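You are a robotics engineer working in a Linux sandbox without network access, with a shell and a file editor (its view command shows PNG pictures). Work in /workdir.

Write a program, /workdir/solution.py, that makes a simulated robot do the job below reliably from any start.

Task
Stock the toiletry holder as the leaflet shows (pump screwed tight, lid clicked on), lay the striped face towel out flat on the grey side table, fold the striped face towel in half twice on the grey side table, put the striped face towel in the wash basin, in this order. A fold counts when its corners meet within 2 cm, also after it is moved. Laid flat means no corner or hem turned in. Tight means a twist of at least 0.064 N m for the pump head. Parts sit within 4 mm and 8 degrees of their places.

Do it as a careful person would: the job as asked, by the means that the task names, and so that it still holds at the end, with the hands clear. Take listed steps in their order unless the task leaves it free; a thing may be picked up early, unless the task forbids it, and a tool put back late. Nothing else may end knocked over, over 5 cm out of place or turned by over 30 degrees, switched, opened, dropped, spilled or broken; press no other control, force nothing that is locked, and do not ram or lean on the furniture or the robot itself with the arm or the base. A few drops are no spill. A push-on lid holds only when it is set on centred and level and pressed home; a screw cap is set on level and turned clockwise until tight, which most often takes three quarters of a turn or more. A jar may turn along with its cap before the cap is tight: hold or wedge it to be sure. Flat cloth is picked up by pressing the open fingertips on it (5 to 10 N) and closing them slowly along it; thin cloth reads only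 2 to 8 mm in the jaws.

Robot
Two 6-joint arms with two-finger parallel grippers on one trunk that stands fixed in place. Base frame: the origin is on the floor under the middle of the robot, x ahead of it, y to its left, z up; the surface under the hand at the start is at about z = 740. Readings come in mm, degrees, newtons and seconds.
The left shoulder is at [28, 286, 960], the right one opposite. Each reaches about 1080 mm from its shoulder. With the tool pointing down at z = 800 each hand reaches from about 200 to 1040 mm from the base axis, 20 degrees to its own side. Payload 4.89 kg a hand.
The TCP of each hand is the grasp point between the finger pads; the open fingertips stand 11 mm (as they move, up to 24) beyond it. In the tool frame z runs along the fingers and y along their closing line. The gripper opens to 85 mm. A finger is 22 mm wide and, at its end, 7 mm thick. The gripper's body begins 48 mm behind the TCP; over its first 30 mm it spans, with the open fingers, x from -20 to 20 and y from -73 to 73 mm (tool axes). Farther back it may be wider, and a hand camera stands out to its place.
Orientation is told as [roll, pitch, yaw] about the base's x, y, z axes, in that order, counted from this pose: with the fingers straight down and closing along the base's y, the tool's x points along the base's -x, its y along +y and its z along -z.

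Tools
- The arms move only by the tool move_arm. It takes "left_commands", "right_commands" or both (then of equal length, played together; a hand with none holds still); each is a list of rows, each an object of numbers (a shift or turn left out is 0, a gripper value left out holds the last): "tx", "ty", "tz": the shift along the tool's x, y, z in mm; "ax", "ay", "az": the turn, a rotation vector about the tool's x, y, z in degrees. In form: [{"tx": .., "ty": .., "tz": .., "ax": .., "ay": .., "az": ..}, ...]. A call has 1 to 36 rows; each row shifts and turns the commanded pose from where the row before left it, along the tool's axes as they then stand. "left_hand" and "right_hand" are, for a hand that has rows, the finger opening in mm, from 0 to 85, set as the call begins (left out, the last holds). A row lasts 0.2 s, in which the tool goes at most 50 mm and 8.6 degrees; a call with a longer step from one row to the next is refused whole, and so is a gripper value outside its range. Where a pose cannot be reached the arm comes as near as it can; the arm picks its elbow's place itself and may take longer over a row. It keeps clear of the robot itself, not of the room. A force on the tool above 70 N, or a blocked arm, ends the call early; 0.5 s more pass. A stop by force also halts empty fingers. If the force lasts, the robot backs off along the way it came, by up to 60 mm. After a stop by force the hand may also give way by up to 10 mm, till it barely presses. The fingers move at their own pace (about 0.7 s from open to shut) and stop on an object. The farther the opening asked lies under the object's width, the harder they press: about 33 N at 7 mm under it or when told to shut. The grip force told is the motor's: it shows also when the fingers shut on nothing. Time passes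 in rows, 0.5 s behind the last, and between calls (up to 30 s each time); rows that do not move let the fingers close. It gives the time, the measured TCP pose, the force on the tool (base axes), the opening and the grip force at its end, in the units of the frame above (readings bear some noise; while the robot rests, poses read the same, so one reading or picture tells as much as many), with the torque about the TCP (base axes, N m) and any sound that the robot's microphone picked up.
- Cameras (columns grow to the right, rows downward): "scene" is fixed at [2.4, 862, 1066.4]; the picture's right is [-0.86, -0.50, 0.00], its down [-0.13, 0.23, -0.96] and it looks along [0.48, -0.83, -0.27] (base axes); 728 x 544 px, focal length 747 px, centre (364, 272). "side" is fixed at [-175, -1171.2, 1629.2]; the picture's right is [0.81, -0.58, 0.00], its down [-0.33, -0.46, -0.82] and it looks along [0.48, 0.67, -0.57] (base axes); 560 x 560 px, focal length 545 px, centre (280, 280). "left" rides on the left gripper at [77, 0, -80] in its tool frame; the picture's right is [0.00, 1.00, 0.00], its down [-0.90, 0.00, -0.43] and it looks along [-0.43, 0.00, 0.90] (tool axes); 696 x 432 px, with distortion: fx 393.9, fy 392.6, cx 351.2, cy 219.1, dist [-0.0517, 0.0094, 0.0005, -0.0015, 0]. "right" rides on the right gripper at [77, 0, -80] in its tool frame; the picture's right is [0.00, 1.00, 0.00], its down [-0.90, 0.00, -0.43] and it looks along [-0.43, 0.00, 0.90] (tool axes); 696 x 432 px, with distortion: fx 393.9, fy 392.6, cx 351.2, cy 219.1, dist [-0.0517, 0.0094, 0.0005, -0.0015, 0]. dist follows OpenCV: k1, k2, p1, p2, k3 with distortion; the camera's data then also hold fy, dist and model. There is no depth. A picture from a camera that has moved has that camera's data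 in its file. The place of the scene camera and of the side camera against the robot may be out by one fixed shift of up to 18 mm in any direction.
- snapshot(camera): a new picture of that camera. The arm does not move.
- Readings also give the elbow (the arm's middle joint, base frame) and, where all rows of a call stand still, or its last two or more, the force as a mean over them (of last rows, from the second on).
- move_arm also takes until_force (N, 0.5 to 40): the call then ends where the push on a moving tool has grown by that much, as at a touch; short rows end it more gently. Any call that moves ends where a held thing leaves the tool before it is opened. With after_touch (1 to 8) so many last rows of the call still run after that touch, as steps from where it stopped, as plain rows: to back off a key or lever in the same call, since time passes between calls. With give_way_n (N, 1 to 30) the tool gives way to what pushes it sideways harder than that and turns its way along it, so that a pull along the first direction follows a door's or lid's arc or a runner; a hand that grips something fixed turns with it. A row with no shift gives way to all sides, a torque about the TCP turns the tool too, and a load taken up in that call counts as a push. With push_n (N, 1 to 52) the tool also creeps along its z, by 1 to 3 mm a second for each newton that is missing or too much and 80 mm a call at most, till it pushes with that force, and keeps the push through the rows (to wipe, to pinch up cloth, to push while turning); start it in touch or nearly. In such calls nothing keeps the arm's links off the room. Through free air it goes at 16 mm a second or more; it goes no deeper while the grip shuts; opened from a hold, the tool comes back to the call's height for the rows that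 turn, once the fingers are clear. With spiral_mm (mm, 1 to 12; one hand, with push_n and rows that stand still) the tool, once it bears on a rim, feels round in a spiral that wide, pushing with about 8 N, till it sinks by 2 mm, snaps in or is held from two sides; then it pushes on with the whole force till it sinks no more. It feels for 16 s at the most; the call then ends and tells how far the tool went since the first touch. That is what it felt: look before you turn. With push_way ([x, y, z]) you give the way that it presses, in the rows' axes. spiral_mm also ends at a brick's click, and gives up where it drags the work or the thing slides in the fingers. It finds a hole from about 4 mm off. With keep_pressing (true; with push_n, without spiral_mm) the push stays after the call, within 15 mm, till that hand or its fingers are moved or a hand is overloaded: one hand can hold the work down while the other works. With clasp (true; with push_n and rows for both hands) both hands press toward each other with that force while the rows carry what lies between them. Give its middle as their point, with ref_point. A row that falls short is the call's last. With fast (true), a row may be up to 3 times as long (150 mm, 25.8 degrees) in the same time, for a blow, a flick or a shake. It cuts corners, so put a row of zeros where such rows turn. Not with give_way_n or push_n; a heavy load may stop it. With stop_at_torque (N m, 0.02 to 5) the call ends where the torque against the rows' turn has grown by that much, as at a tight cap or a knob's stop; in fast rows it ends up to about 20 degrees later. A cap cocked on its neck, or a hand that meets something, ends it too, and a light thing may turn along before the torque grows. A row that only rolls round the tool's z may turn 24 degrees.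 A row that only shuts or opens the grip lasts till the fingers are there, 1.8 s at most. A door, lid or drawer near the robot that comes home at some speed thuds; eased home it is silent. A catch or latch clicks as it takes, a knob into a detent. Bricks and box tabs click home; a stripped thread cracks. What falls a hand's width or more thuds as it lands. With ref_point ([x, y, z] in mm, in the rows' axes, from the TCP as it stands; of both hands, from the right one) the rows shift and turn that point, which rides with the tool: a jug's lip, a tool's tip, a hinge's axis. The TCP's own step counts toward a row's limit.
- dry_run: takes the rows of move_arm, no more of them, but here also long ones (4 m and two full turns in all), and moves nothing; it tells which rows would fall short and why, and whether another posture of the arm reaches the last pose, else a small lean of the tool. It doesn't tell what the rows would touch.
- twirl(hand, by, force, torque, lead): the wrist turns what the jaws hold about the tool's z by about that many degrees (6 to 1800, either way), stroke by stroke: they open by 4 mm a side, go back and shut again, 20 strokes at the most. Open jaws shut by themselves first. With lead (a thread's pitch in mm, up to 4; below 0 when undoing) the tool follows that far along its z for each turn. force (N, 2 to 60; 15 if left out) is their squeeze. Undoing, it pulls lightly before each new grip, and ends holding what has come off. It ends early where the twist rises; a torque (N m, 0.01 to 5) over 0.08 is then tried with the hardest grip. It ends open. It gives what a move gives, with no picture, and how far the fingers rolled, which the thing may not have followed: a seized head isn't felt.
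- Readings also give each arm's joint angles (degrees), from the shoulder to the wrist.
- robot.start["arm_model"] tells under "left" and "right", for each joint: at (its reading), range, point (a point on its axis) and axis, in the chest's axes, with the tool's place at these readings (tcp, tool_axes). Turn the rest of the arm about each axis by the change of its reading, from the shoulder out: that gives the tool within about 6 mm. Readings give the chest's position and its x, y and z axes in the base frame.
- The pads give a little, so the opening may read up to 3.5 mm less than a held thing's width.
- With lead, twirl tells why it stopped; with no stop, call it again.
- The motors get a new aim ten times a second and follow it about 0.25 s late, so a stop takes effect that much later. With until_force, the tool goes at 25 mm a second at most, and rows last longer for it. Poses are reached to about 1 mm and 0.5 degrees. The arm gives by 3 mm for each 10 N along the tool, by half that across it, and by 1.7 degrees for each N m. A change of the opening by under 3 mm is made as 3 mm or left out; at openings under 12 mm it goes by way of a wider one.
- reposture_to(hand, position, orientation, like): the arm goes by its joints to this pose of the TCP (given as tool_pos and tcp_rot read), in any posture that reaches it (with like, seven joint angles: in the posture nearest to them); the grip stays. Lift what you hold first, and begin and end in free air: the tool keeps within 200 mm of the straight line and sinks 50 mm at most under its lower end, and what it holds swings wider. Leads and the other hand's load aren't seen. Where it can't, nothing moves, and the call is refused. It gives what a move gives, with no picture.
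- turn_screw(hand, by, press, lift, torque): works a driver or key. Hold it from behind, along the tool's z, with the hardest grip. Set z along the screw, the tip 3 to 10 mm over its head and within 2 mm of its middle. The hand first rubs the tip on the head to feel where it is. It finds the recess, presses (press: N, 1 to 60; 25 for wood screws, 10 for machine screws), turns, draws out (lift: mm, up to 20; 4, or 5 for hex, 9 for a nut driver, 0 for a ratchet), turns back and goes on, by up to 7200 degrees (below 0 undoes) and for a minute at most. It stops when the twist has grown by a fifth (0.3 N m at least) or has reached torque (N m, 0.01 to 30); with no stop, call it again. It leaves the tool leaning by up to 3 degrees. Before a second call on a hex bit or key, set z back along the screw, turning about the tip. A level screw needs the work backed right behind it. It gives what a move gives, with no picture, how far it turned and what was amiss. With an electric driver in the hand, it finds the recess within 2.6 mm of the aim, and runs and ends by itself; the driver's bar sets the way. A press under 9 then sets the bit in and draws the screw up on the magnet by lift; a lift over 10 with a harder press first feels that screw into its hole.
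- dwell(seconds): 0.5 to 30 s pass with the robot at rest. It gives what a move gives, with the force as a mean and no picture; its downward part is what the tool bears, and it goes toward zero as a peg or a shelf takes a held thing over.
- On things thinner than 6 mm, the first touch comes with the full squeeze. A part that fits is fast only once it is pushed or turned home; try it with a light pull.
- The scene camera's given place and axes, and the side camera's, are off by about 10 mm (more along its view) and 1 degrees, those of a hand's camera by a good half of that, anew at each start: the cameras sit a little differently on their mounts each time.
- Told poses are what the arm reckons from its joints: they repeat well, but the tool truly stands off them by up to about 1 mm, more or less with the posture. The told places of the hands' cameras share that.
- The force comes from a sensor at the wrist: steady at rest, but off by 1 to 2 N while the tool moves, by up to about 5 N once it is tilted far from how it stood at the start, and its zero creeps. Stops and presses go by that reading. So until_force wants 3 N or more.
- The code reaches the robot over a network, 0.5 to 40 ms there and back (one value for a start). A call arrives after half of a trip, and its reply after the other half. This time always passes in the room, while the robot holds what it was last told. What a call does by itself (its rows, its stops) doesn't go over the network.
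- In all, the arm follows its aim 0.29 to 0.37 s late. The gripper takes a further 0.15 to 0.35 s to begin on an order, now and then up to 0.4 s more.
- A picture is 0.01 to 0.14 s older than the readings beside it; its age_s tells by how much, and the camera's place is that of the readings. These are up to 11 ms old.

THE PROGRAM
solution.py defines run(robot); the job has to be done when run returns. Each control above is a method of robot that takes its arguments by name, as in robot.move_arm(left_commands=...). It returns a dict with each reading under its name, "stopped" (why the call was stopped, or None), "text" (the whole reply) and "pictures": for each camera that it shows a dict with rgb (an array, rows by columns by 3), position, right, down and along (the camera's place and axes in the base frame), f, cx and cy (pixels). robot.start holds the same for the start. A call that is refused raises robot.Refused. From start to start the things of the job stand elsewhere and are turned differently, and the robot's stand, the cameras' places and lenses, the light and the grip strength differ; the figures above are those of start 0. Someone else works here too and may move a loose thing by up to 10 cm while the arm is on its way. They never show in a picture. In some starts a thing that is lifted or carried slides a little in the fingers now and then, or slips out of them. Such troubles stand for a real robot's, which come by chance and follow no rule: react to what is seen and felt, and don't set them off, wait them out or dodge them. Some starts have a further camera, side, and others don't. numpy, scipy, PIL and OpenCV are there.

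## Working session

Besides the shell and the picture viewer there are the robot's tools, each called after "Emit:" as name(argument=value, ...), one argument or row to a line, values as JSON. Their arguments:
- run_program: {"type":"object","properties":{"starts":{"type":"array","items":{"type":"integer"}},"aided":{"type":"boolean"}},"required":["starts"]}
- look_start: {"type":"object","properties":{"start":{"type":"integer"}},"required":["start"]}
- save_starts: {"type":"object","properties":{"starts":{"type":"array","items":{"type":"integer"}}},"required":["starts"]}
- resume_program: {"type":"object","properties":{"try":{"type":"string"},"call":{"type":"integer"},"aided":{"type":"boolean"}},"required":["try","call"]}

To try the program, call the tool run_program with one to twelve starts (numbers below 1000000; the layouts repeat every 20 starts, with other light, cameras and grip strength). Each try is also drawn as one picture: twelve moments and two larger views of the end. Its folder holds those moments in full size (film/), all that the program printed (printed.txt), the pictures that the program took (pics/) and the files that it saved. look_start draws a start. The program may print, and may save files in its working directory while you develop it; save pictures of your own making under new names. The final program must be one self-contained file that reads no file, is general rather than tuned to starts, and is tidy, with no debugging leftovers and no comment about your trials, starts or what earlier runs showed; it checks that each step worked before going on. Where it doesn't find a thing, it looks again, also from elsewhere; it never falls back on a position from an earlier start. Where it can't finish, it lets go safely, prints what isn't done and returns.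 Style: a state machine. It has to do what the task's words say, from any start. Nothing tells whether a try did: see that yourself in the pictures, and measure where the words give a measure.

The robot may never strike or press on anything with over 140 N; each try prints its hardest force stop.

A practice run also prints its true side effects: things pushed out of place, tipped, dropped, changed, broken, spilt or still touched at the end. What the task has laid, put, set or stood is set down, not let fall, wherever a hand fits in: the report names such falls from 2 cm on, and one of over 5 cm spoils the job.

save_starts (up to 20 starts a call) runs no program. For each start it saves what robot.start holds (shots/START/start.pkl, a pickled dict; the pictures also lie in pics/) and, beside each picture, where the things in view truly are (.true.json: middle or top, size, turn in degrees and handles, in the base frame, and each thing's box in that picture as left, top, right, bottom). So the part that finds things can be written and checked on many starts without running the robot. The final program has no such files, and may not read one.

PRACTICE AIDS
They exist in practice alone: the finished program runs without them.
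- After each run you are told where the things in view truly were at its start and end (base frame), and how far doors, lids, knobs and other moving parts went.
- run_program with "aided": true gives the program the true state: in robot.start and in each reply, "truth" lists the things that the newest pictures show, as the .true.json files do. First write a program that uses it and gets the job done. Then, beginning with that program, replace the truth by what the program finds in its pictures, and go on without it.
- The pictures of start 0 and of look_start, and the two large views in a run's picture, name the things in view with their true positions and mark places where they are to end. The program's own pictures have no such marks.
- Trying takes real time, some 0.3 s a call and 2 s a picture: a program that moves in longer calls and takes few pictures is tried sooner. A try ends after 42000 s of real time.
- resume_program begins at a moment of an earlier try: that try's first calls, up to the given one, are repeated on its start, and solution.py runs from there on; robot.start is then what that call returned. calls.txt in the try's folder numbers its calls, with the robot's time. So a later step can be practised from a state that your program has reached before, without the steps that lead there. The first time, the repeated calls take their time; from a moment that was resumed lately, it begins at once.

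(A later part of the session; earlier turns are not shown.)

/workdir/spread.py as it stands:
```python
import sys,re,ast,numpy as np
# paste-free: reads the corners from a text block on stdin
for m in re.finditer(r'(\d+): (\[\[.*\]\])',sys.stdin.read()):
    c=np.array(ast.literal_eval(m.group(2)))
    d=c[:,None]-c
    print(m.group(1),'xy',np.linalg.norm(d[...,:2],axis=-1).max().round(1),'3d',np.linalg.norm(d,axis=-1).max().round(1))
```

Emit:
run_program(
  starts=[153,154,155,156,157,158,159,161,170,180,182,183],
  aided=false,
)

```text
start 153: the program ran to its end; ended at 762 s after 453 calls; force stops 0; side effects: none; picture: runs/043_start153/film.png
truly, at the start (base frame, mm): toiletry holder middle [560.0, 325.0, 763.0], turned -90.0 degrees; body wash bottle middle [471.0, 473.0, 785.0], turned 151.0 degrees; soap dish middle [440.0, 245.0, 755.0], turned -90.0 degrees; guest soap middle [349.0, 443.0, 757.0], turned 76.0 degrees; sipping beaker middle [329.0, 221.0, 781.0], turned 31.0 degrees; pump head middle [409.0, 298.0, 758.0], turned -103.0 degrees; spout lid middle [340.0, 324.0, 761.0], turned -90.0 degrees; striped face towel middle [473.0, -53.0, 764.0], its own corners [[536.0, 54.0, 743.0], [471.0, -98.0, 742.0], [516.0, -160.0, 743.0], [382.0, 72.0, 746.0]], 28% lying open; grey side table top [610.0, -20.0, 740.0], turned -90.0 degrees; basin top [516.0, -360.0, 744.0], turned -100.0 degrees; green school t-shirt middle [778.0, 344.0, 772.0], its own corners (two of the hem, then the upper outer ends) [[699.0, 340.0, 741.0], [771.0, 348.0, 741.0], [827.0, 246.0, 741.0], [723.0, 421.0, 741.0]], the middle of its top edge [862.0, 321.0, 745.0], 20% lying open; pump stand middle [440.0, 331.0, 771.0], turned -90.0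 degrees; toiletry board middle [460.0, 325.0, 743.0], turned -90.0 degrees; bed bath leaflet middle [813.0, -27.0, 873.0], turned -87.0 degrees; wash basin middle [516.0, -360.0, 765.0], turned -100.0 degrees; spiral notebook middle [795.0, 650.0, 783.0], turned -180.0 degrees
truly, at the end (base frame, mm): toiletry holder middle [560.0, 326.0, 763.0], turned -90.0 degrees; body wash bottle middle [560.0, 406.0, 796.0], turned 178.0 degrees; soap dish middle [559.0, 331.0, 764.0], turned -90.0 degrees; guest soap middle [559.0, 330.0, 778.0], turned 91.0 degrees; sipping beaker middle [560.0, 252.0, 790.0], turned -9.0 degrees; pump head middle [559.0, 410.0, 826.0], turned -167.0 degrees; spout lid middle [560.0, 252.0, 832.0], turned -99.0 degrees; striped face towel middle [502.0, -364.0, 756.0], its own corners [[415.0, -439.0, 768.0], [417.0, -436.0, 747.0], [403.0, -431.0, 752.0], [409.0, -435.0, 760.0]], 26% lying open; grey side table top [610.0, -20.0, 740.0], turned -90.0 degrees; basin top [510.0, -359.0, 744.0], turned -90.0 degrees; wash basin middle [510.0, -359.0, 765.0], turned -90.0 degrees; pump stand middle [440.0, 331.0, 771.0], turned -90.0 degrees; toiletry board middle [460.0, 325.0, 743.0], turned -90.0 degrees
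truly, parts that move: art kit box front wall turns from 90 (shut) to 0 (open) degrees: -0 at the start, -0 to -0 on the way, -0 at the end; art kit box back wall turns from 90 (shut) to 0 (open) degrees: -0 at the start, -0 to -0 on the way, -0 at the end; art kit box lid turns from 90 (shut) to 0 (open) degrees: 0 at the start, 0 to 0 on the way, 0 at the end
The job is done.

start 154: the program ran to its end; ended at 585 s after 331 calls; force stops 0; side effects: none; picture: runs/043_start154/film.png
truly, at the start (base frame, mm): toiletry holder middle [683.0, 307.0, 762.0], turned 74.0 degrees; body wash bottle middle [575.0, 476.0, 787.0], turned 5.0 degrees; soap dish middle [523.0, 303.0, 755.0], turned 11.0 degrees; guest soap middle [458.0, 478.0, 757.0], turned -93.0 degrees; sipping beaker middle [417.0, 265.0, 781.0], turned -90.0 degrees; pump head middle [564.0, 443.0, 767.0], turned 73.0 degrees; spout lid middle [416.0, 384.0, 761.0], turned 121.0 degrees; striped face towel middle [595.0, 9.0, 765.0], its own corners [[658.0, 120.0, 743.0], [591.0, -39.0, 742.0], [633.0, -103.0, 743.0], [502.0, 137.0, 746.0]], 28% lying open; grey side table top [710.0, 30.0, 740.0], turned -90.0 degrees; basin top [571.0, -324.0, 744.0], turned -93.0 degrees; wash basin middle [571.0, -324.0, 765.0], turned -93.0 degrees; pump stand middle [540.0, 381.0, 771.0], turned -90.0 degrees; toiletry board middle [560.0, 375.0, 743.0], turned -90.0 degrees; green school t-shirt middle [878.0, 394.0, 772.0], its own corners (two of the hem, then the upper outer ends) [[799.0, 390.0, 741.0], [871.0, 398.0, 741.0], [927.0, 296.0, 741.0], [823.0, 471.0, 741.0]], the middle of its top edge [962.0, 371.0, 745.0], 20% lying open
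truly, at the end (base frame, mm): toiletry holder middle [683.0, 307.0, 762.0], turned 73.0 degrees; body wash bottle middle [659.0, 230.0, 793.0], turned -20.0 degrees; soap dish middle [682.0, 302.0, 762.0], turned -107.0 degrees; guest soap middle [682.0, 302.0, 776.0], turned -107.0 degrees; sipping beaker middle [706.0, 377.0, 789.0], turned -138.0 degrees; pump head middle [657.0, 233.0, 823.0], turned -151.0 degrees; spout lid middle [706.0, 376.0, 831.0], turned 111.0 degrees; striped face towel middle [555.0, -333.0, 757.0], its own corners [[458.0, -397.0, 755.0], [457.0, -399.0, 761.0], [464.0, -404.0, 765.0], [465.0, -389.0, 750.0]], 27% lying open; grey side table top [710.0, 30.0, 740.0], turned -90.0 degrees; basin top [567.0, -325.0, 744.0], turned -90.0 degrees; wash basin middle [567.0, -325.0, 765.0], turned -90.0 degrees; pump stand middle [540.0, 381.0, 771.0], turned -90.0 degrees; toiletry board middle [560.0, 375.0, 743.0], turned -90.0 degrees
truly, parts that move: art kit box left side turns from 90 (shut) to 0 (open) degrees: 0 at the start, 0 to 0 on the way, 0 at the end; art kit box left front ear turns from 90 (shut) to 0 (open) degrees: -0 at the start, -0 to -0 on the way, -0 at the end
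The job is done.

start 155: the program ran to its end; ended at 622 s after 379 calls; force stops 0; side effects: none; picture: runs/043_start155/film.png
truly, at the start (base frame, mm): toiletry holder middle [601.0, 291.0, 763.0], turned -79.0 degrees; body wash bottle middle [487.0, 361.0, 787.0], turned -120.0 degrees; soap dish middle [440.0, 195.0, 755.0], turned -90.0 degrees; guest soap middle [307.0, 362.0, 757.0], turned -137.0 degrees; sipping beaker middle [338.0, 190.0, 781.0], turned -90.0 degrees; pump head middle [464.0, 296.0, 764.0], turned 125.0 degrees; spout lid middle [325.0, 271.0, 761.0], turned 46.0 degrees; striped face towel middle [474.0, -57.0, 764.0], its own corners [[549.0, 40.0, 743.0], [476.0, -102.0, 742.0], [510.0, -164.0, 747.0], [411.0, 80.0, 746.0]], 27% lying open; grey side table top [610.0, -70.0, 740.0], turned -90.0 degrees; basin top [528.0, -429.0, 744.0], turned -94.0 degrees; pump stand middle [440.0, 281.0, 771.0], turned -90.0 degrees; toiletry board middle [460.0, 275.0, 743.0], turned -90.0 degrees; bed bath leaflet middle [810.0, -76.0, 873.0], turned -84.0 degrees; green school t-shirt middle [778.0, 294.0, 772.0], its own corners (two of the hem, then the upper outer ends) [[699.0, 290.0, 741.0], [771.0, 298.0, 741.0], [827.0, 196.0, 741.0], [723.0, 371.0, 741.0]], the middle of its top edge [862.0, 271.0, 745.0], 20% lying open; wash basin middle [528.0, -429.0, 765.0], turned -94.0 degrees
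truly, at the end (base frame, mm): toiletry holder middle [598.0, 292.0, 763.0], turned -81.0 degrees; body wash bottle middle [586.0, 371.0, 796.0], turned -173.0 degrees; soap dish middle [597.0, 296.0, 764.0], turned 99.0 degrees; guest soap middle [597.0, 297.0, 778.0], turned -81.0 degrees; sipping beaker middle [610.0, 219.0, 790.0], turned -134.0 degrees; pump head middle [584.0, 375.0, 826.0], turned -159.0 degrees; spout lid middle [610.0, 219.0, 832.0], turned 37.0 degrees; striped face towel middle [512.0, -434.0, 756.0], its own corners [[419.0, -506.0, 754.0], [415.0, -498.0, 759.0], [419.0, -498.0, 767.0], [430.0, -502.0, 747.0]], 26% lying open; grey side table top [610.0, -70.0, 740.0], turned -90.0 degrees; basin top [524.0, -428.0, 744.0], turned -90.0 degrees; wash basin middle [524.0, -428.0, 765.0], turned -90.0 degrees; pump stand middle [440.0, 281.0, 771.0], turned -90.0 degrees; toiletry board middle [460.0, 275.0, 743.0], turned -90.0 degrees
truly, parts that move: art kit box front wall turns from 90 (shut) to 0 (open) degrees: -0 at the start, -0 to -0 on the way, -0 at the end; art kit box back wall turns from 90 (shut) to 0 (open) degrees: -0 at the start, -0 to -0 on the way, -0 at the end
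The job is done.

start 156: the program ran to its end; ended at 626 s after 395 calls; force stops 0; side effects: none; picture: runs/043_start156/film.png
truly, at the start (base frame, mm): toiletry holder middle [590.0, 376.0, 763.0], turned -108.0 degrees; body wash bottle middle [420.0, 485.0, 787.0], turned 127.0 degrees; soap dish middle [440.0, 295.0, 755.0], turned -90.0 degrees; guest soap middle [308.0, 462.0, 757.0], turned -118.0 degrees; sipping beaker middle [313.0, 243.0, 779.0], turned -72.0 degrees; pump head middle [428.0, 357.0, 763.0], turned -32.0 degrees; spout lid middle [340.0, 374.0, 761.0], turned -90.0 degrees; striped face towel middle [483.0, 27.0, 764.0], its own corners [[543.0, 140.0, 743.0], [479.0, -20.0, 742.0], [521.0, -87.0, 743.0], [397.0, 157.0, 746.0]], 29% lying open; grey side table top [610.0, 30.0, 740.0], turned -90.0 degrees; basin top [587.0, -338.0, 744.0], turned -91.0 degrees; green school t-shirt middle [778.0, 394.0, 772.0], its own corners (two of the hem, then the upper outer ends) [[699.0, 390.0, 741.0], [771.0, 398.0, 741.0], [827.0, 296.0, 741.0], [723.0, 471.0, 741.0]], the middle of its top edge [862.0, 371.0, 745.0], 20% lying open; bed bath leaflet middle [741.0, 19.0, 873.0], turned -89.0 degrees; pump stand middle [440.0, 381.0, 771.0], turned -90.0 degrees; toiletry board middle [460.0, 375.0, 743.0], turned -90.0 degrees; spiral notebook middle [795.0, 700.0, 783.0], turned -180.0 degrees; wash basin middle [587.0, -338.0, 765.0], turned -91.0 degrees
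truly, at the end (base frame, mm): toiletry holder middle [590.0, 375.0, 763.0], turned -108.0 degrees; body wash bottle middle [614.0, 452.0, 796.0], turned 71.0 degrees; soap dish middle [592.0, 381.0, 764.0], turned -108.0 degrees; guest soap middle [592.0, 381.0, 778.0], turned -108.0 degrees; sipping beaker middle [569.0, 305.0, 790.0], turned -116.0 degrees; pump head middle [618.0, 450.0, 826.0], turned 72.0 degrees; spout lid middle [569.0, 305.0, 832.0], turned -107.0 degrees; striped face towel middle [573.0, -346.0, 757.0], its own corners [[479.0, -415.0, 752.0], [478.0, -413.0, 758.0], [483.0, -419.0, 765.0], [486.0, -415.0, 747.0]], 26% lying open; grey side table top [610.0, 30.0, 740.0], turned -90.0 degrees; basin top [585.0, -338.0, 744.0], turned -90.0 degrees; wash basin middle [585.0, -338.0, 765.0], turned -90.0 degrees; pump stand middle [440.0, 381.0, 771.0], turned -90.0 degrees; toiletry board middle [460.0, 375.0, 743.0], turned -90.0 degrees; bed bath leaflet middle [741.0, 19.0, 873.0], turned -89.0 degrees
truly, parts that move: art kit box front wall turns from 90 (shut) to 0 (open) degrees: -0 at the start, -0 to -0 on the way, -0 at the end
take: the fingers met something on the way to the pump
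take: the hand was stopped: stopped in row 6 (left hand): the held thing left the tool; the commanded pose is now the measured one
The job is done.

start 157: the program ran to its end; ended at 544 s after 338 calls; force stops 0; side effects: none; picture: runs/043_start157/film.png
truly, at the start (base frame, mm): toiletry holder middle [660.0, 325.0, 763.0], turned -90.0 degrees; body wash bottle middle [529.0, 428.0, 787.0], turned -156.0 degrees; soap dish middle [531.0, 262.0, 755.0], turned 92.0 degrees; guest soap middle [424.0, 410.0, 757.0], turned 147.0 degrees; sipping beaker middle [403.0, 223.0, 781.0], turned 80.0 degrees; pump head middle [534.0, 331.0, 785.0], turned -90.0 degrees; spout lid middle [422.0, 323.0, 761.0], turned -107.0 degrees; striped face towel middle [615.0, -49.0, 765.0], its own corners [[678.0, 63.0, 743.0], [612.0, -96.0, 742.0], [653.0, -161.0, 743.0], [522.0, 79.0, 746.0]], 28% lying open; grey side table top [710.0, -20.0, 740.0], turned -90.0 degrees; basin top [601.0, -377.0, 744.0], turned -94.0 degrees; pump stand middle [540.0, 331.0, 771.0], turned -90.0 degrees; wash basin middle [601.0, -377.0, 765.0], turned -94.0 degrees; toiletry board middle [560.0, 325.0, 743.0], turned -90.0 degrees; bed bath leaflet middle [850.0, -9.0, 873.0], turned -88.0 degrees
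truly, at the end (base frame, mm): toiletry holder middle [660.0, 323.0, 763.0], turned -90.0 degrees; body wash bottle middle [661.0, 403.0, 796.0], turned 178.0 degrees; soap dish middle [660.0, 329.0, 764.0], turned 90.0 degrees; guest soap middle [660.0, 329.0, 778.0], turned 90.0 degrees; sipping beaker middle [660.0, 249.0, 790.0], turned 39.0 degrees; pump head middle [657.0, 403.0, 826.0], turned -91.0 degrees; spout lid middle [660.0, 249.0, 832.0], turned -111.0 degrees; striped face towel middle [588.0, -386.0, 756.0], its own corners [[492.0, -451.0, 754.0], [487.0, -447.0, 760.0], [498.0, -451.0, 770.0], [494.0, -448.0, 748.0]], 26% lying open; grey side table top [710.0, -20.0, 740.0], turned -90.0 degrees; basin top [597.0, -378.0, 744.0], turned -90.0 degrees; wash basin middle [597.0, -378.0, 765.0], turned -90.0 degrees; pump stand middle [540.0, 331.0, 771.0], turned -90.0 degrees; toiletry board middle [560.0, 325.0, 743.0], turned -90.0 degrees
The job is done.

start 158: the program ran to its end; ended at 607 s after 381 calls; force stops 0; side effects: none; picture: runs/043_start158/film.png
truly, at the start (base frame, mm): toiletry holder middle [522.0, 301.0, 763.0], turned 93.0 degrees; body wash bottle middle [375.0, 364.0, 787.0], turned 100.0 degrees; soap dish middle [390.0, 195.0, 755.0], turned -90.0 degrees; guest soap middle [242.0, 393.0, 755.0], turned 176.0 degrees; sipping beaker middle [257.0, 175.0, 781.0], turned -40.0 degrees; pump head middle [437.0, 276.0, 758.0], turned -35.0 degrees; spout lid middle [262.0, 273.0, 761.0], turned 89.0 degrees; striped face towel middle [471.0, -70.0, 765.0], its own corners [[541.0, 36.0, 743.0], [467.0, -121.0, 742.0], [503.0, -185.0, 743.0], [387.0, 59.0, 746.0]], 28% lying open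; grey side table top [560.0, -70.0, 740.0], turned -90.0 degrees; basin top [426.0, -418.0, 744.0], turned -98.0 degrees; bed bath leaflet middle [749.0, -47.0, 873.0], turned -86.0 degrees; green school t-shirt middle [728.0, 294.0, 772.0], its own corners (two of the hem, then the upper outer ends) [[649.0, 290.0, 741.0], [721.0, 298.0, 741.0], [777.0, 196.0, 741.0], [673.0, 371.0, 741.0]], the middle of its top edge [812.0, 271.0, 745.0], 20% lying open; pump stand middle [390.0, 281.0, 771.0], turned -90.0 degrees; toiletry board middle [410.0, 275.0, 743.0], turned -90.0 degrees; wash basin middle [426.0, -418.0, 765.0], turned -98.0 degrees; spiral notebook middle [745.0, 600.0, 783.0], turned -180.0 degrees
truly, at the end (base frame, mm): toiletry holder middle [521.0, 303.0, 763.0], turned 93.0 degrees; body wash bottle middle [525.0, 223.0, 796.0], turned 91.0 degrees; soap dish middle [522.0, 297.0, 764.0], turned -87.0 degrees; guest soap middle [522.0, 297.0, 778.0], turned -87.0 degrees; sipping beaker middle [517.0, 377.0, 790.0], turned -59.0 degrees; pump head middle [521.0, 222.0, 826.0], turned -87.0 degrees; spout lid middle [517.0, 377.0, 832.0], turned 104.0 degrees; striped face towel middle [418.0, -427.0, 756.0], its own corners [[322.0, -494.0, 755.0], [318.0, -489.0, 760.0], [325.0, -494.0, 768.0], [330.0, -490.0, 749.0]], 25% lying open; grey side table top [560.0, -70.0, 740.0], turned -90.0 degrees; basin top [420.0, -419.0, 744.0], turned -90.0 degrees; wash basin middle [420.0, -419.0, 765.0], turned -90.0 degrees; pump stand middle [390.0, 282.0, 771.0], turned -90.0 degrees; toiletry board middle [410.0, 276.0, 743.0], turned -90.0 degrees
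The job is done.

start 159: the program ran to its end; ended at 583 s after 369 calls; force stops 0; side effects: none; picture: runs/043_start159/film.png
truly, at the start (base frame, mm): toiletry holder middle [649.0, 343.0, 762.0], turned -102.0 degrees; body wash bottle middle [472.0, 477.0, 787.0], turned -179.0 degrees; soap dish middle [490.0, 295.0, 755.0], turned -90.0 degrees; guest soap middle [354.0, 478.0, 757.0], turned 36.0 degrees; sipping beaker middle [388.0, 290.0, 781.0], turned -90.0 degrees; pump head middle [519.0, 426.0, 759.0], turned -65.0 degrees; spout lid middle [347.0, 369.0, 761.0], turned -113.0 degrees; striped face towel middle [567.0, 33.0, 765.0], its own corners [[646.0, 128.0, 743.0], [561.0, -15.0, 742.0], [598.0, -84.0, 743.0], [483.0, 165.0, 746.0]], 28% lying open; grey side table top [660.0, 30.0, 740.0], turned -90.0 degrees; basin top [534.0, -311.0, 744.0], turned -101.0 degrees; pump stand middle [490.0, 381.0, 771.0], turned -90.0 degrees; wash basin middle [534.0, -311.0, 765.0], turned -101.0 degrees; toiletry board middle [510.0, 375.0, 743.0], turned -90.0 degrees; green school t-shirt middle [828.0, 395.0, 772.0], its own corners (two of the hem, then the upper outer ends) [[749.0, 390.0, 741.0], [821.0, 398.0, 741.0], [877.0, 296.0, 741.0], [773.0, 472.0, 741.0]], the middle of its top edge [912.0, 372.0, 745.0], 20% lying open; bed bath leaflet middle [856.0, 21.0, 873.0], turned -94.0 degrees; spiral notebook middle [845.0, 700.0, 783.0], turned -180.0 degrees
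truly, at the end (base frame, mm): toiletry holder middle [650.0, 344.0, 762.0], turned -102.0 degrees; body wash bottle middle [668.0, 422.0, 795.0], turned 166.0 degrees; soap dish middle [651.0, 349.0, 763.0], turned 78.0 degrees; guest soap middle [651.0, 348.0, 777.0], turned 78.0 degrees; sipping beaker middle [635.0, 272.0, 789.0], turned -149.0 degrees; pump head middle [669.0, 426.0, 825.0], turned -162.0 degrees; spout lid middle [637.0, 272.0, 830.0], turned -128.0 degrees; striped face towel middle [511.0, -315.0, 757.0], its own corners [[420.0, -385.0, 753.0], [414.0, -377.0, 757.0], [421.0, -382.0, 765.0], [421.0, -385.0, 748.0]], 26% lying open; grey side table top [660.0, 30.0, 740.0], turned -90.0 degrees; basin top [524.0, -311.0, 744.0], turned -90.0 degrees; wash basin middle [524.0, -311.0, 765.0], turned -90.0 degrees; pump stand middle [490.0, 381.0, 771.0], turned -90.0 degrees; toiletry board middle [510.0, 375.0, 743.0], turned -90.0 degrees
put_aside: the hand was stopped: stopped in row 12 (left hand): the held thing left the tool; the commanded pose is now the measured one
The job is done.

start 161: the program ran to its end; ended at 670 s after 397 calls; force stops 0; side effects: none; picture: runs/043_start161/film.png
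truly, at the start (base frame, mm): toiletry holder middle [510.0, 225.0, 763.0], turned -90.0 degrees; body wash bottle middle [370.0, 323.0, 787.0], turned 42.0 degrees; soap dish middle [390.0, 145.0, 755.0], turned -90.0 degrees; guest soap middle [287.0, 339.0, 757.0], turned -54.0 degrees; sipping beaker middle [260.0, 106.0, 781.0], turned 82.0 degrees; pump head middle [415.0, 254.0, 764.0], turned 8.0 degrees; spout lid middle [290.0, 224.0, 761.0], turned -90.0 degrees; striped face towel middle [466.0, -134.0, 765.0], its own corners [[530.0, -21.0, 743.0], [462.0, -179.0, 742.0], [507.0, -246.0, 743.0], [373.0, -8.0, 746.0]], 28% lying open; grey side table top [560.0, -120.0, 740.0], turned -90.0 degrees; basin top [471.0, -450.0, 744.0], turned -84.0 degrees; green school t-shirt middle [728.0, 245.0, 772.0], its own corners (two of the hem, then the upper outer ends) [[649.0, 240.0, 741.0], [721.0, 248.0, 741.0], [777.0, 146.0, 741.0], [673.0, 322.0, 741.0]], the middle of its top edge [812.0, 222.0, 745.0], 20% lying open; bed bath leaflet middle [784.0, -130.0, 873.0], turned -87.0 degrees; wash basin middle [471.0, -450.0, 765.0], turned -84.0 degrees; pump stand middle [390.0, 231.0, 771.0], turned -90.0 degrees; toiletry board middle [410.0, 225.0, 743.0], turned -90.0 degrees; spiral notebook middle [745.0, 550.0, 783.0], turned -180.0 degrees
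truly, at the end (base frame, mm): toiletry holder middle [510.0, 225.0, 763.0], turned -90.0 degrees; body wash bottle middle [510.0, 305.0, 796.0], turned -2.0 degrees; soap dish middle [510.0, 231.0, 764.0], turned -90.0 degrees; guest soap middle [510.0, 232.0, 778.0], turned 90.0 degrees; sipping beaker middle [511.0, 151.0, 790.0], turned 23.0 degrees; pump head middle [507.0, 304.0, 826.0], turned -75.0 degrees; spout lid middle [511.0, 151.0, 832.0], turned -95.0 degrees; striped face towel middle [465.0, -451.0, 757.0], its own corners [[375.0, -521.0, 754.0], [374.0, -521.0, 760.0], [376.0, -522.0, 765.0], [377.0, -520.0, 748.0]], 26% lying open; grey side table top [560.0, -120.0, 740.0], turned -90.0 degrees; basin top [478.0, -451.0, 744.0], turned -90.0 degrees; wash basin middle [478.0, -451.0, 765.0], turned -90.0 degrees; pump stand middle [390.0, 231.0, 771.0], turned -90.0 degrees
truly, parts that move: art kit box inner wall turns from 90 (shut) to 0 (open) degrees: -0 at the start, -0 to -0 on the way, -0 at the end; art kit box wall top turns from 90 (shut) to 0 (open) degrees: -0 at the start, -0 to -0 on the way, -0 at the end; art kit box front wall turns from 90 (shut) to 0 (open) degrees: -0 at the start, -0 to -0 on the way, -0 at the end; art kit box lid flap turns from 90 (shut) to 0 (open) degrees: 0 at the start, 0 to 0 on the way, 0 at the end; art kit box back wall turns from 90 (shut) to 0 (open) degrees: -0 at the start, -0 to -0 on the way, -0 at the end
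bring: the hand was stopped: stopped in row 7 (left hand): the held thing left the tool; the commanded pose is now the measured one
take: the hand was stopped: stopped in row 7 (left hand): the held thing left the tool; the commanded pose is now the measured one
The job is done.

start 170: the program ran to its end; ended at 625 s after 372 calls; force stops 0; side effects: none; picture: runs/043_start170/film.png
truly, at the start (base frame, mm): toiletry holder middle [621.0, 374.0, 763.0], turned -91.0 degrees; body wash bottle middle [503.0, 456.0, 787.0], turned -91.0 degrees; soap dish middle [500.0, 296.0, 755.0], turned -91.0 degrees; guest soap middle [379.0, 482.0, 757.0], turned -31.0 degrees; sipping beaker middle [398.0, 293.0, 781.0], turned -91.0 degrees; pump head middle [496.0, 382.0, 785.0], turned -91.0 degrees; spout lid middle [401.0, 377.0, 761.0], turned -91.0 degrees; striped face towel middle [572.0, 49.0, 765.0], its own corners [[649.0, 150.0, 743.0], [577.0, 1.0, 742.0], [601.0, -61.0, 743.0], [505.0, 197.0, 746.0]], 28% lying open; grey side table top [660.0, 30.0, 740.0], turned -90.0 degrees; basin top [553.0, -306.0, 744.0], turned -95.0 degrees; pump stand middle [501.0, 382.0, 771.0], turned -91.0 degrees; toiletry board middle [521.0, 376.0, 743.0], turned -91.0 degrees; wash basin middle [553.0, -306.0, 765.0], turned -95.0 degrees; green school t-shirt middle [828.0, 394.0, 772.0], its own corners (two of the hem, then the upper outer ends) [[749.0, 390.0, 741.0], [821.0, 398.0, 741.0], [877.0, 296.0, 741.0], [773.0, 471.0, 741.0]], the middle of its top edge [912.0, 371.0, 745.0], 20% lying open; bed bath leaflet middle [855.0, 39.0, 873.0], turned -96.0 degrees
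truly, at the end (base frame, mm): toiletry holder middle [622.0, 374.0, 763.0], turned -91.0 degrees; body wash bottle middle [624.0, 454.0, 796.0], turned -93.0 degrees; soap dish middle [622.0, 378.0, 764.0], turned 89.0 degrees; guest soap middle [622.0, 378.0, 778.0], turned -91.0 degrees; sipping beaker middle [620.0, 300.0, 790.0], turned -149.0 degrees; pump head middle [620.0, 454.0, 826.0], turned -92.0 degrees; spout lid middle [620.0, 300.0, 832.0], turned -100.0 degrees; striped face towel middle [532.0, -308.0, 757.0], its own corners [[443.0, -379.0, 755.0], [442.0, -378.0, 761.0], [444.0, -378.0, 768.0], [442.0, -380.0, 750.0]], 26% lying open; grey side table top [660.0, 30.0, 740.0], turned -90.0 degrees; basin top [547.0, -306.0, 744.0], turned -90.0 degrees; wash basin middle [547.0, -306.0, 765.0], turned -90.0 degrees; pump stand middle [502.0, 382.0, 771.0], turned -91.0 degrees; toiletry board middle [522.0, 376.0, 743.0], turned -91.0 degrees
spread: the fingers did not catch the cloth
The job is done.

start 180: the program ran to its end; ended at 586 s after 360 calls; force stops 0; side effects: none; picture: runs/043_start180/film.png
truly, at the start (base frame, mm): toiletry holder middle [591.0, 197.0, 763.0], turned 98.0 degrees; body wash bottle middle [423.0, 360.0, 786.0], turned 135.0 degrees; soap dish middle [434.0, 147.0, 755.0], turned -93.0 degrees; guest soap middle [347.0, 311.0, 757.0], turned -93.0 degrees; sipping beaker middle [315.0, 124.0, 781.0], turned 3.0 degrees; pump head middle [396.0, 232.0, 764.0], turned 104.0 degrees; spout lid middle [338.0, 231.0, 761.0], turned -93.0 degrees; striped face towel middle [502.0, -110.0, 763.0], its own corners [[585.0, -26.0, 743.0], [505.0, -152.0, 742.0], [535.0, -219.0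, 743.0], [437.0, 31.0, 746.0]], 28% lying open; grey side table top [610.0, -120.0, 740.0], turned -90.0 degrees; basin top [445.0, -445.0, 744.0], turned -93.0 degrees; bed bath leaflet middle [828.0, -126.0, 873.0], turned -94.0 degrees; pump stand middle [438.0, 233.0, 771.0], turned -93.0 degrees; toiletry board middle [458.0, 226.0, 743.0], turned -93.0 degrees; green school t-shirt middle [778.0, 245.0, 772.0], its own corners (two of the hem, then the upper outer ends) [[699.0, 240.0, 741.0], [771.0, 248.0, 741.0], [827.0, 146.0, 741.0], [723.0, 322.0, 741.0]], the middle of its top edge [862.0, 222.0, 745.0], 20% lying open; wash basin middle [445.0, -445.0, 765.0], turned -93.0 degrees; spiral notebook middle [795.0, 550.0, 783.0], turned -180.0 degrees
truly, at the end (base frame, mm): toiletry holder middle [593.0, 196.0, 763.0], turned 98.0 degrees; body wash bottle middle [604.0, 117.0, 796.0], turned 96.0 degrees; soap dish middle [594.0, 191.0, 764.0], turned -82.0 degrees; guest soap middle [594.0, 191.0, 778.0], turned -82.0 degrees; sipping beaker middle [583.0, 270.0, 790.0], turned -21.0 degrees; pump head middle [606.0, 120.0, 826.0], turned 154.0 degrees; spout lid middle [583.0, 270.0, 832.0], turned -83.0 degrees; striped face towel middle [428.0, -450.0, 757.0], its own corners [[337.0, -516.0, 755.0], [334.0, -514.0, 762.0], [337.0, -515.0, 768.0], [341.0, -513.0, 749.0]], 26% lying open; grey side table top [610.0, -120.0, 740.0], turned -90.0 degrees; basin top [443.0, -444.0, 744.0], turned -90.0 degrees; wash basin middle [443.0, -444.0, 765.0], turned -90.0 degrees; pump stand middle [438.0, 233.0, 771.0], turned -93.0 degrees
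The job is done.

start 182: the program ran to its end; ended at 589 s after 381 calls; force stops 0; side effects: none; picture: runs/043_start182/film.png
truly, at the start (base frame, mm): toiletry holder middle [570.0, 323.0, 763.0], turned -95.0 degrees; body wash bottle middle [471.0, 436.0, 787.0], turned -109.0 degrees; soap dish middle [444.0, 253.0, 755.0], turned -95.0 degrees; guest soap middle [299.0, 435.0, 755.0], turned -22.0 degrees; sipping beaker middle [320.0, 240.0, 781.0], turned -166.0 degrees; pump head middle [437.0, 318.0, 765.0], turned -29.0 degrees; spout lid middle [316.0, 326.0, 761.0], turned -112.0 degrees; striped face towel middle [499.0, -30.0, 765.0], its own corners [[581.0, 46.0, 743.0], [495.0, -81.0, 742.0], [531.0, -145.0, 743.0], [419.0, 98.0, 746.0]], 28% lying open; grey side table top [610.0, -20.0, 740.0], turned -90.0 degrees; basin top [490.0, -395.0, 744.0], turned -90.0 degrees; bed bath leaflet middle [775.0, -18.0, 873.0], turned -85.0 degrees; pump stand middle [451.0, 339.0, 771.0], turned -95.0 degrees; toiletry board middle [470.0, 331.0, 743.0], turned -95.0 degrees; green school t-shirt middle [778.0, 344.0, 772.0], its own corners (two of the hem, then the upper outer ends) [[699.0, 340.0, 741.0], [771.0, 348.0, 741.0], [827.0, 246.0, 741.0], [723.0, 421.0, 741.0]], the middle of its top edge [862.0, 321.0, 745.0], 20% lying open; wash basin middle [490.0, -395.0, 765.0], turned -90.0 degrees; spiral notebook middle [795.0, 650.0, 783.0], turned -180.0 degrees
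truly, at the end (base frame, mm): toiletry holder middle [570.0, 323.0, 763.0], turned -95.0 degrees; body wash bottle middle [577.0, 403.0, 796.0], turned -97.0 degrees; soap dish middle [571.0, 328.0, 764.0], turned -95.0 degrees; guest soap middle [571.0, 328.0, 778.0], turned 85.0 degrees; sipping beaker middle [565.0, 249.0, 790.0], turned -160.0 degrees; pump head middle [573.0, 403.0, 826.0], turned -98.0 degrees; spout lid middle [565.0, 249.0, 832.0], turned -124.0 degrees; striped face towel middle [477.0, -397.0, 756.0], its own corners [[382.0, -467.0, 752.0], [384.0, -466.0, 758.0], [389.0, -468.0, 766.0], [391.0, -465.0, 747.0]], 27% lying open; grey side table top [610.0, -20.0, 740.0], turned -90.0 degrees; basin top [489.0, -395.0, 744.0], turned -90.0 degrees; wash basin middle [489.0, -395.0, 765.0], turned -90.0 degrees; pump stand middle [451.0, 339.0, 771.0], turned -95.0 degrees; toiletry board middle [470.0, 331.0, 743.0], turned -95.0 degrees
seat: the hand was stopped: out of reach
The job is done.

start 183: the program ran to its end; ended at 1234 s after 723 calls; force stops 0; side effects: none; picture: runs/043_start183/film.png
truly, at the start (base frame, mm): toiletry holder middle [656.0, 205.0, 761.0], turned -93.0 degrees; body wash bottle middle [496.0, 388.0, 787.0], turned -75.0 degrees; soap dish middle [512.0, 211.0, 755.0], turned 76.0 degrees; guest soap middle [357.0, 162.0, 757.0], turned -19.0 degrees; sipping beaker middle [623.0, 374.0, 781.0], turned -122.0 degrees; pump head middle [520.0, 305.0, 758.0], turned -162.0 degrees; spout lid middle [354.0, 286.0, 761.0], turned 141.0 degrees; striped face towel middle [568.0, -63.0, 765.0], its own corners [[642.0, 39.0, 743.0], [569.0, -107.0, 742.0], [618.0, -165.0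, 746.0], [507.0, 82.0, 746.0]], 28% lying open; grey side table top [660.0, -70.0, 740.0], turned -90.0 degrees; basin top [511.0, -422.0, 744.0], turned -89.0 degrees; pump stand middle [488.0, 289.0, 771.0], turned -91.0 degrees; toiletry board middle [508.0, 282.0, 743.0], turned -91.0 degrees; wash basin middle [511.0, -422.0, 765.0], turned -89.0 degrees; green school t-shirt middle [828.0, 294.0, 772.0], its own corners (two of the hem, then the upper outer ends) [[749.0, 290.0, 741.0], [821.0, 298.0, 741.0], [877.0, 196.0, 741.0], [773.0, 371.0, 741.0]], the middle of its top edge [912.0, 271.0, 745.0], 20% lying open; bed bath leaflet middle [861.0, -43.0, 873.0], turned -93.0 degrees; spiral notebook middle [845.0, 600.0, 783.0], turned -180.0 degrees
truly, at the end (base frame, mm): toiletry holder middle [655.0, 205.0, 761.0], turned -93.0 degrees; body wash bottle middle [662.0, 285.0, 794.0], turned -94.0 degrees; soap dish middle [655.0, 210.0, 762.0], turned 87.0 degrees; guest soap middle [657.0, 209.0, 776.0], turned 87.0 degrees; sipping beaker middle [654.0, 131.0, 788.0], turned -137.0 degrees; pump head middle [665.0, 288.0, 824.0], turned 159.0 degrees; spout lid middle [658.0, 131.0, 829.0], turned 126.0 degrees; striped face towel middle [500.0, -428.0, 756.0], its own corners [[407.0, -500.0, 759.0], [405.0, -497.0, 754.0], [414.0, -496.0, 747.0], [411.0, -501.0, 765.0]], 26% lying open; grey side table top [660.0, -70.0, 740.0], turned -90.0 degrees; basin top [511.0, -422.0, 744.0], turned -90.0 degrees; wash basin middle [511.0, -422.0, 765.0], turned -90.0 degrees; pump stand middle [488.0, 289.0, 771.0], turned -91.0 degrees; toiletry board middle [508.0, 282.0, 743.0], turned -91.0 degrees
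truly, parts that move: art kit box left side turns from 90 (shut) to 0 (open) degrees: 0 at the start, 0 to 0 on the way, 0 at the end; art kit box left lid wing turns from 90 (shut) to 0 (open) degrees: 0 at the start, 0 to 0 on the way, 0 at the end; art kit box left back ear turns from 90 (shut) to 0 (open) degrees: 0 at the start, 0 to 0 on the way, 0 at the end
take: there is no way to take the bottle
take: the soap is not where it was
take: the soap is not where it was
spread: the fingers did not catch the cloth
The job is done.
```

```bash
cd /workdir; cmp solution.py final_v2.py && echo same
cat > r043.txt <<'E'
153: [[415.0, -439.0, 768.0], [417.0, -436.0, 747.0], [403.0, -431.0, 752.0], [409.0, -435.0, 760.0]]
154: [[458.0, -397.0, 755.0], [457.0, -399.0, 761.0], [464.0, -404.0, 765.0], [465.0, -389.0, 750.0]]
155: [[419.0, -506.0, 754.0], [415.0, -498.0, 759.0], [419.0, -498.0, 767.0], [430.0, -502.0, 747.0]]
156: [[479.0, -415.0, 752.0], [478.0, -413.0, 758.0], [483.0, -419.0, 765.0], [486.0, -415.0, 747.0]]
157: [[492.0, -451.0, 754.0], [487.0, -447.0, 760.0], [498.0, -451.0, 770.0], [494.0, -448.0, 748.0]]
158: [[322.0, -494.0, 755.0], [318.0, -489.0, 760.0], [325.0, -494.0, 768.0], [330.0, -490.0, 749.0]]
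159: [[420.0, -385.0, 753.0], [414.0, -377.0, 757.0], [421.0, -382.0, 765.0], [421.0, -385.0, 748.0]]
161: [[375.0, -521.0, 754.0], [374.0, -521.0, 760.0], [376.0, -522.0, 765.0], [377.0, -520.0, 748.0]]
170: [[443.0, -379.0, 755.0], [442.0, -378.0, 761.0], [444.0, -378.0, 768.0], [442.0, -380.0, 750.0]]
180: [[337.0, -516.0, 755.0], [334.0, -514.0, 762.0], [337.0, -515.0, 768.0], [341.0, -513.0, 749.0]]
182: [[382.0, -467.0, 752.0], [384.0, -466.0, 758.0], [389.0, -468.0, 766.0], [391.0, -465.0, 747.0]]
183: [[407.0, -500.0, 759.0], [405.0, -497.0, 754.0], [414.0, -496.0, 747.0], [411.0, -501.0, 765.0]]
E
python3 spread.py < r043.txt
cat > t91.py <<'E'
import numpy as np
# holder(x,y,z,yaw), bottle, dish, soap, beaker, pump, lid
D={153:[(560,326,763,-90),(560,406,796,178),(559,331,764,-90),(559,330,778,91),(560,252,790,-9),(559,410,826,-167),(560,252,832,-99)],
154:[(683,307,762,73),(659,230,793,-20),(682,302,762,-107),(682,302,776,-107),(706,377,789,-138),(657,233,823,-151),(706,376,831,111)],
155:[(598,292,763,-81),(586,371,796,-173),(597,296,764,99),(597,297,778,-81),(610,219,790,-134),(584,375,826,-159),(610,219,832,37)],
156:[(590,375,763,-108),(614,452,796,71),(592,381,764,-108),(592,381,778,-108),(569,305,790,-116),(618,450,826,72),(569,305,832,-107)],
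157:[(660,323,763,-90),(661,403,796,178),(660,329,764,90),(660,329,778,90),(660,249,790,39),(657,403,826,-91),(660,249,832,-111)],
158:[(521,303,763,93),(525,223,796,91),(522,297,764,-87),(522,297,778,-87),(517,377,790,-59),(521,222,826,-87),(517,377,832,104)],
159:[(650,344,762,-102),(668,422,795,166),(651,349,763,78),(651,348,777,78),(635,272,789,-149),(669,426,825,-162),(637,272,830,-128)],
161:[(510,225,763,-90),(510,305,796,-2),(510,231,764,-90),(510,232,778,90),(511,151,790,23),(507,304,826,-75),(511,151,832,-95)],
170:[(622,374,763,-91),(624,454,796,-93),(622,378,764,89),(622,378,778,-91),(620,300,790,-149),(620,454,826,-92),(620,300,832,-100)],
180:[(593,196,763,98),(604,117,796,96),(594,191,764,-82),(594,191,778,-82),(583,270,790,-21),(606,120,826,154),(583,270,832,-83)],
182:[(570,323,763,-95),(577,403,796,-97),(571,328,764,-95),(571,328,778,85),(565,249,790,-160),(573,403,826,-98),(565,249,832,-124)],
183:[(655,205,761,-93),(662,285,794,-94),(655,210,762,87),(657,209,776,87),(654,131,788,-137),(665,288,824,159),(658,131,829,126)]}
np.set_printoptions(suppress=True,precision=0,linewidth=200)
print('in the holder frame: bottle | dish | soap | beaker ; pump-bottle ; lid-beaker; yaw of bottle, dish, soap')
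for s,p in D.items():
    p=np.array(p,float);a=np.radians(p[0,3]);R=np.array([[np.cos(a),np.sin(a),0],[-np.sin(a),np.cos(a),0],[0,0,1]])
    r=(p[:,:3]-p[0,:3])@R.T
    print(s,r[1],r[2],r[3],r[4],'pump',round(np.hypot(*(r[5]-r[1])[:2]),1),(r[5]-r[1])[2],'lid',r[6]-r[4],(p[1:4,3]-p[0,3]+45)%90-45)
E
python3 t91.py; sed -n 1,60p t81.py; grep -n "SEATS *=" -A12 prog/*.py | head -30
```

```text
same
153 xy 14.9 3d 21.5
154 xy 15.0 3d 21.2
155 xy 15.5 3d 23.2
156 xy 8.2 3d 18.7
157 xy 11.7 3d 22.6
158 xy 12.0 3d 20.0
159 xy 10.6 3d 17.3
161 xy 3.2 3d 17.1
170 xy 2.8 3d 18.2
180 xy 7.1 3d 19.5
182 xy 9.2 3d 19.3
183 xy 9.1 3d 18.9
in the holder frame: bottle | dish | soap | beaker ; pump-bottle ; lid-beaker; yaw of bottle, dish, soap
153 [-80.   0.  33.] [-5. -1.  1.] [-4. -1. 15.] [74. -0. 27.] pump 4.1 30.0 lid [ 0.  0. 42.] [-2.  0.  1.]
154 [-81.   0.  31.] [-5. -1.  0.] [-5. -1. 14.] [74. -2. 27.] pump 3.6 30.0 lid [-1. -0. 42.] [-3.  0.  0.]
155 [-80.   1.  33.] [-4. -0.  1.] [-5. -0. 15.] [74.  0. 27.] pump 4.5 30.0 lid [ 0.  0. 42.] [-2.  0.  0.]
156 [-81.  -1.  33.] [-6.  0.  1.] [-6.  0. 15.] [73.  2. 27.] pump 4.5 30.0 lid [ 0.  0. 42.] [-1.  0.  0.]
157 [-80.   1.  33.] [-6.  0.  1.] [-6.  0. 15.] [74. -0. 27.] pump 4.0 30.0 lid [ 0.  0. 42.] [-2.  0.  0.]
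158 [-80.   0.  33.] [-6. -1.  1.] [-6. -1. 15.] [74.  0. 27.] pump 4.1 30.0 lid [ 0.  0. 42.] [-2.  0.  0.]
159 [-80.   1.  33.] [-5. -0.  1.] [-4.  0. 15.] [74.  0. 27.] pump 4.1 30.0 lid [-0.  2. 41.] [-2.  0.  0.]
161 [-80.   0.  33.] [-6.  0.  1.] [-7.  0. 15.] [74.  1. 27.] pump 3.2 30.0 lid [ 0.  0. 42.] [-2.  0.  0.]
170 [-80.   1.  33.] [-4. -0.  1.] [-4. -0. 15.] [74. -1. 27.] pump 4.0 30.0 lid [ 0.  0. 42.] [-2.  0.  0.]
180 [-80.   0.  33.] [-5. -0.  1.] [-5. -0. 15.] [75. -0. 27.] pump 3.6 30.0 lid [ 0.  0. 42.] [-2.  0.  0.]
182 [-80.   0.  33.] [-5.  1.  1.] [-5.  1. 15.] [74.  1. 27.] pump 4.0 30.0 lid [ 0.  0. 42.] [-2.  0.  0.]
183 [-80.   3.  33.] [-5. -0.  1.] [-4.  2. 15.] [74.  3. 27.] pump 4.2 30.0 lid [-0.  4. 41.] [-1.  0.  0.]
import sys,glob,cv2,numpy as np
num=lambda f:int(f.split('/')[-1].split('_')[0])
rows=[]
for run in sys.argv[1:]:
    F=sorted(glob.glob(f'/workdir/runs/{run}/pics/*.png'),key=num)
    ims=[]
    for k in (-15,-14,-13,-12,-10,-5,-3,-1):
        f=F[k];im=cv2.imread(f);cv2.putText(im,run[-3:]+' '+f.split('/')[-1][:-4],(5,28),0,.9,(255,255,0),2);ims.append(im)
    rows+=[np.hstack(ims[:4]),np.hstack(ims[4:])]
cv2.imwrite('v/m.png',cv2.resize(np.vstack(rows),None,fx=.58,fy=.58,interpolation=cv2.INTER_AREA))
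prog/50_plan.py:10:SEATS = {
prog/50_plan.py-11-    'bottle': Seat('holder', vec(-80, 0, 8.5), 27, range(0, 360, 90), 0),
prog/50_plan.py-12-    'pump': Seat('bottle', vec(0, 0, 75.5), 7, ANY_TURN, 5.3),
prog/50_plan.py-13-    'dish': Seat('holder', vec(-5, 0, 8.5), 6, (0, 180), 0),
prog/50_plan.py-14-    'soap': Seat('dish', vec(0, 0, 12), 6, (0, 180), 0),
prog/50_plan.py-15-    'beaker': Seat('holder', vec(74, 0, 8.5), 22, ANY_TURN, 0),
prog/50_plan.py-16-    'lid': Seat('beaker', vec(0, 0, 63), 7, ANY_TURN, 1),
prog/50_plan.py-17-}
prog/50_plan.py-18-
prog/50_plan.py-19-# Where a part may be held: the height on its axis, its width there, the hand's yaws and pitches about
prog/50_plan.py-20-# that point, and how far the fingertips go past it.
prog/50_plan.py-21-Hold = collections.namedtuple('Hold', 'height width yaws pitches bites')
prog/50_plan.py-22-SLIGHT = (0, 10, -10, 20, -20, 30, -30)
```

```bash
cd /workdir; cat t80.py; ls runs/043_start183/pics | wc -l; ls runs/043_start183/film
```

```text
import sys,glob,cv2,numpy as np
run=sys.argv[1];F=sorted(glob.glob(f'/workdir/runs/{run}/pics/*.png'),key=lambda f:int(f.split('/')[-1].split('_')[0]))
num=lambda f:int(f.split('/')[-1].split('_')[0])
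if sys.argv[2].startswith('last'): F=F[-int(sys.argv[2][4:]):]
else: F=[f for f in F if any(int(a.split('-')[0])<=num(f)<=int(a.split('-')[-1]) for a in sys.argv[2:])]
ims=[]
for f in F:
    im=cv2.imread(f);cv2.putText(im,f.split('/')[-1][:-4],(5,28),0,.9,(255,255,0),2);ims.append(im)
c,s=(2,1) if len(ims)<=4 else (3,.7) if len(ims)<=12 else (4,.55) if len(ims)<=20 else (6,.37)
while len(ims)%c: ims.append(ims[0]*0)
cv2.imwrite('v/m.png',cv2.resize(np.vstack([np.hstack(ims[i:i+c]) for i in range(0,len(ims),c)]),None,fx=s,fy=s,interpolation=cv2.INTER_AREA))
422
00_0s.png
01_70s.png
02_97s.png
03_153s.png
04_215s.png
05_302s.png
06_376s.png
07_538s.png
08_738s.png
09_959s.png
10_1065s.png
11_1234s.png
```

```bash
cd /workdir; python3 t81.py 043_start153 043_start154 043_start155 043_start156 && cp v/m.png v/m043a.png; python3 t81.py 043_start157 043_start158 043_start159 043_start161 && cp v/m.png v/m043b.png; python3 t81.py 043_start170 043_start180 043_start182 043_start183 && cp v/m.png v/m043c.png; ls -la v/m043*
```

```text
-rw-r--r-- 1 agent agent 4649823 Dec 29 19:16 v/m043a.png
-rw-r--r-- 1 agent agent 4575772 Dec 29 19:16 v/m043b.png
-rw-r--r-- 1 agent agent 4743023 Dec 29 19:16 v/m043c.png
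```

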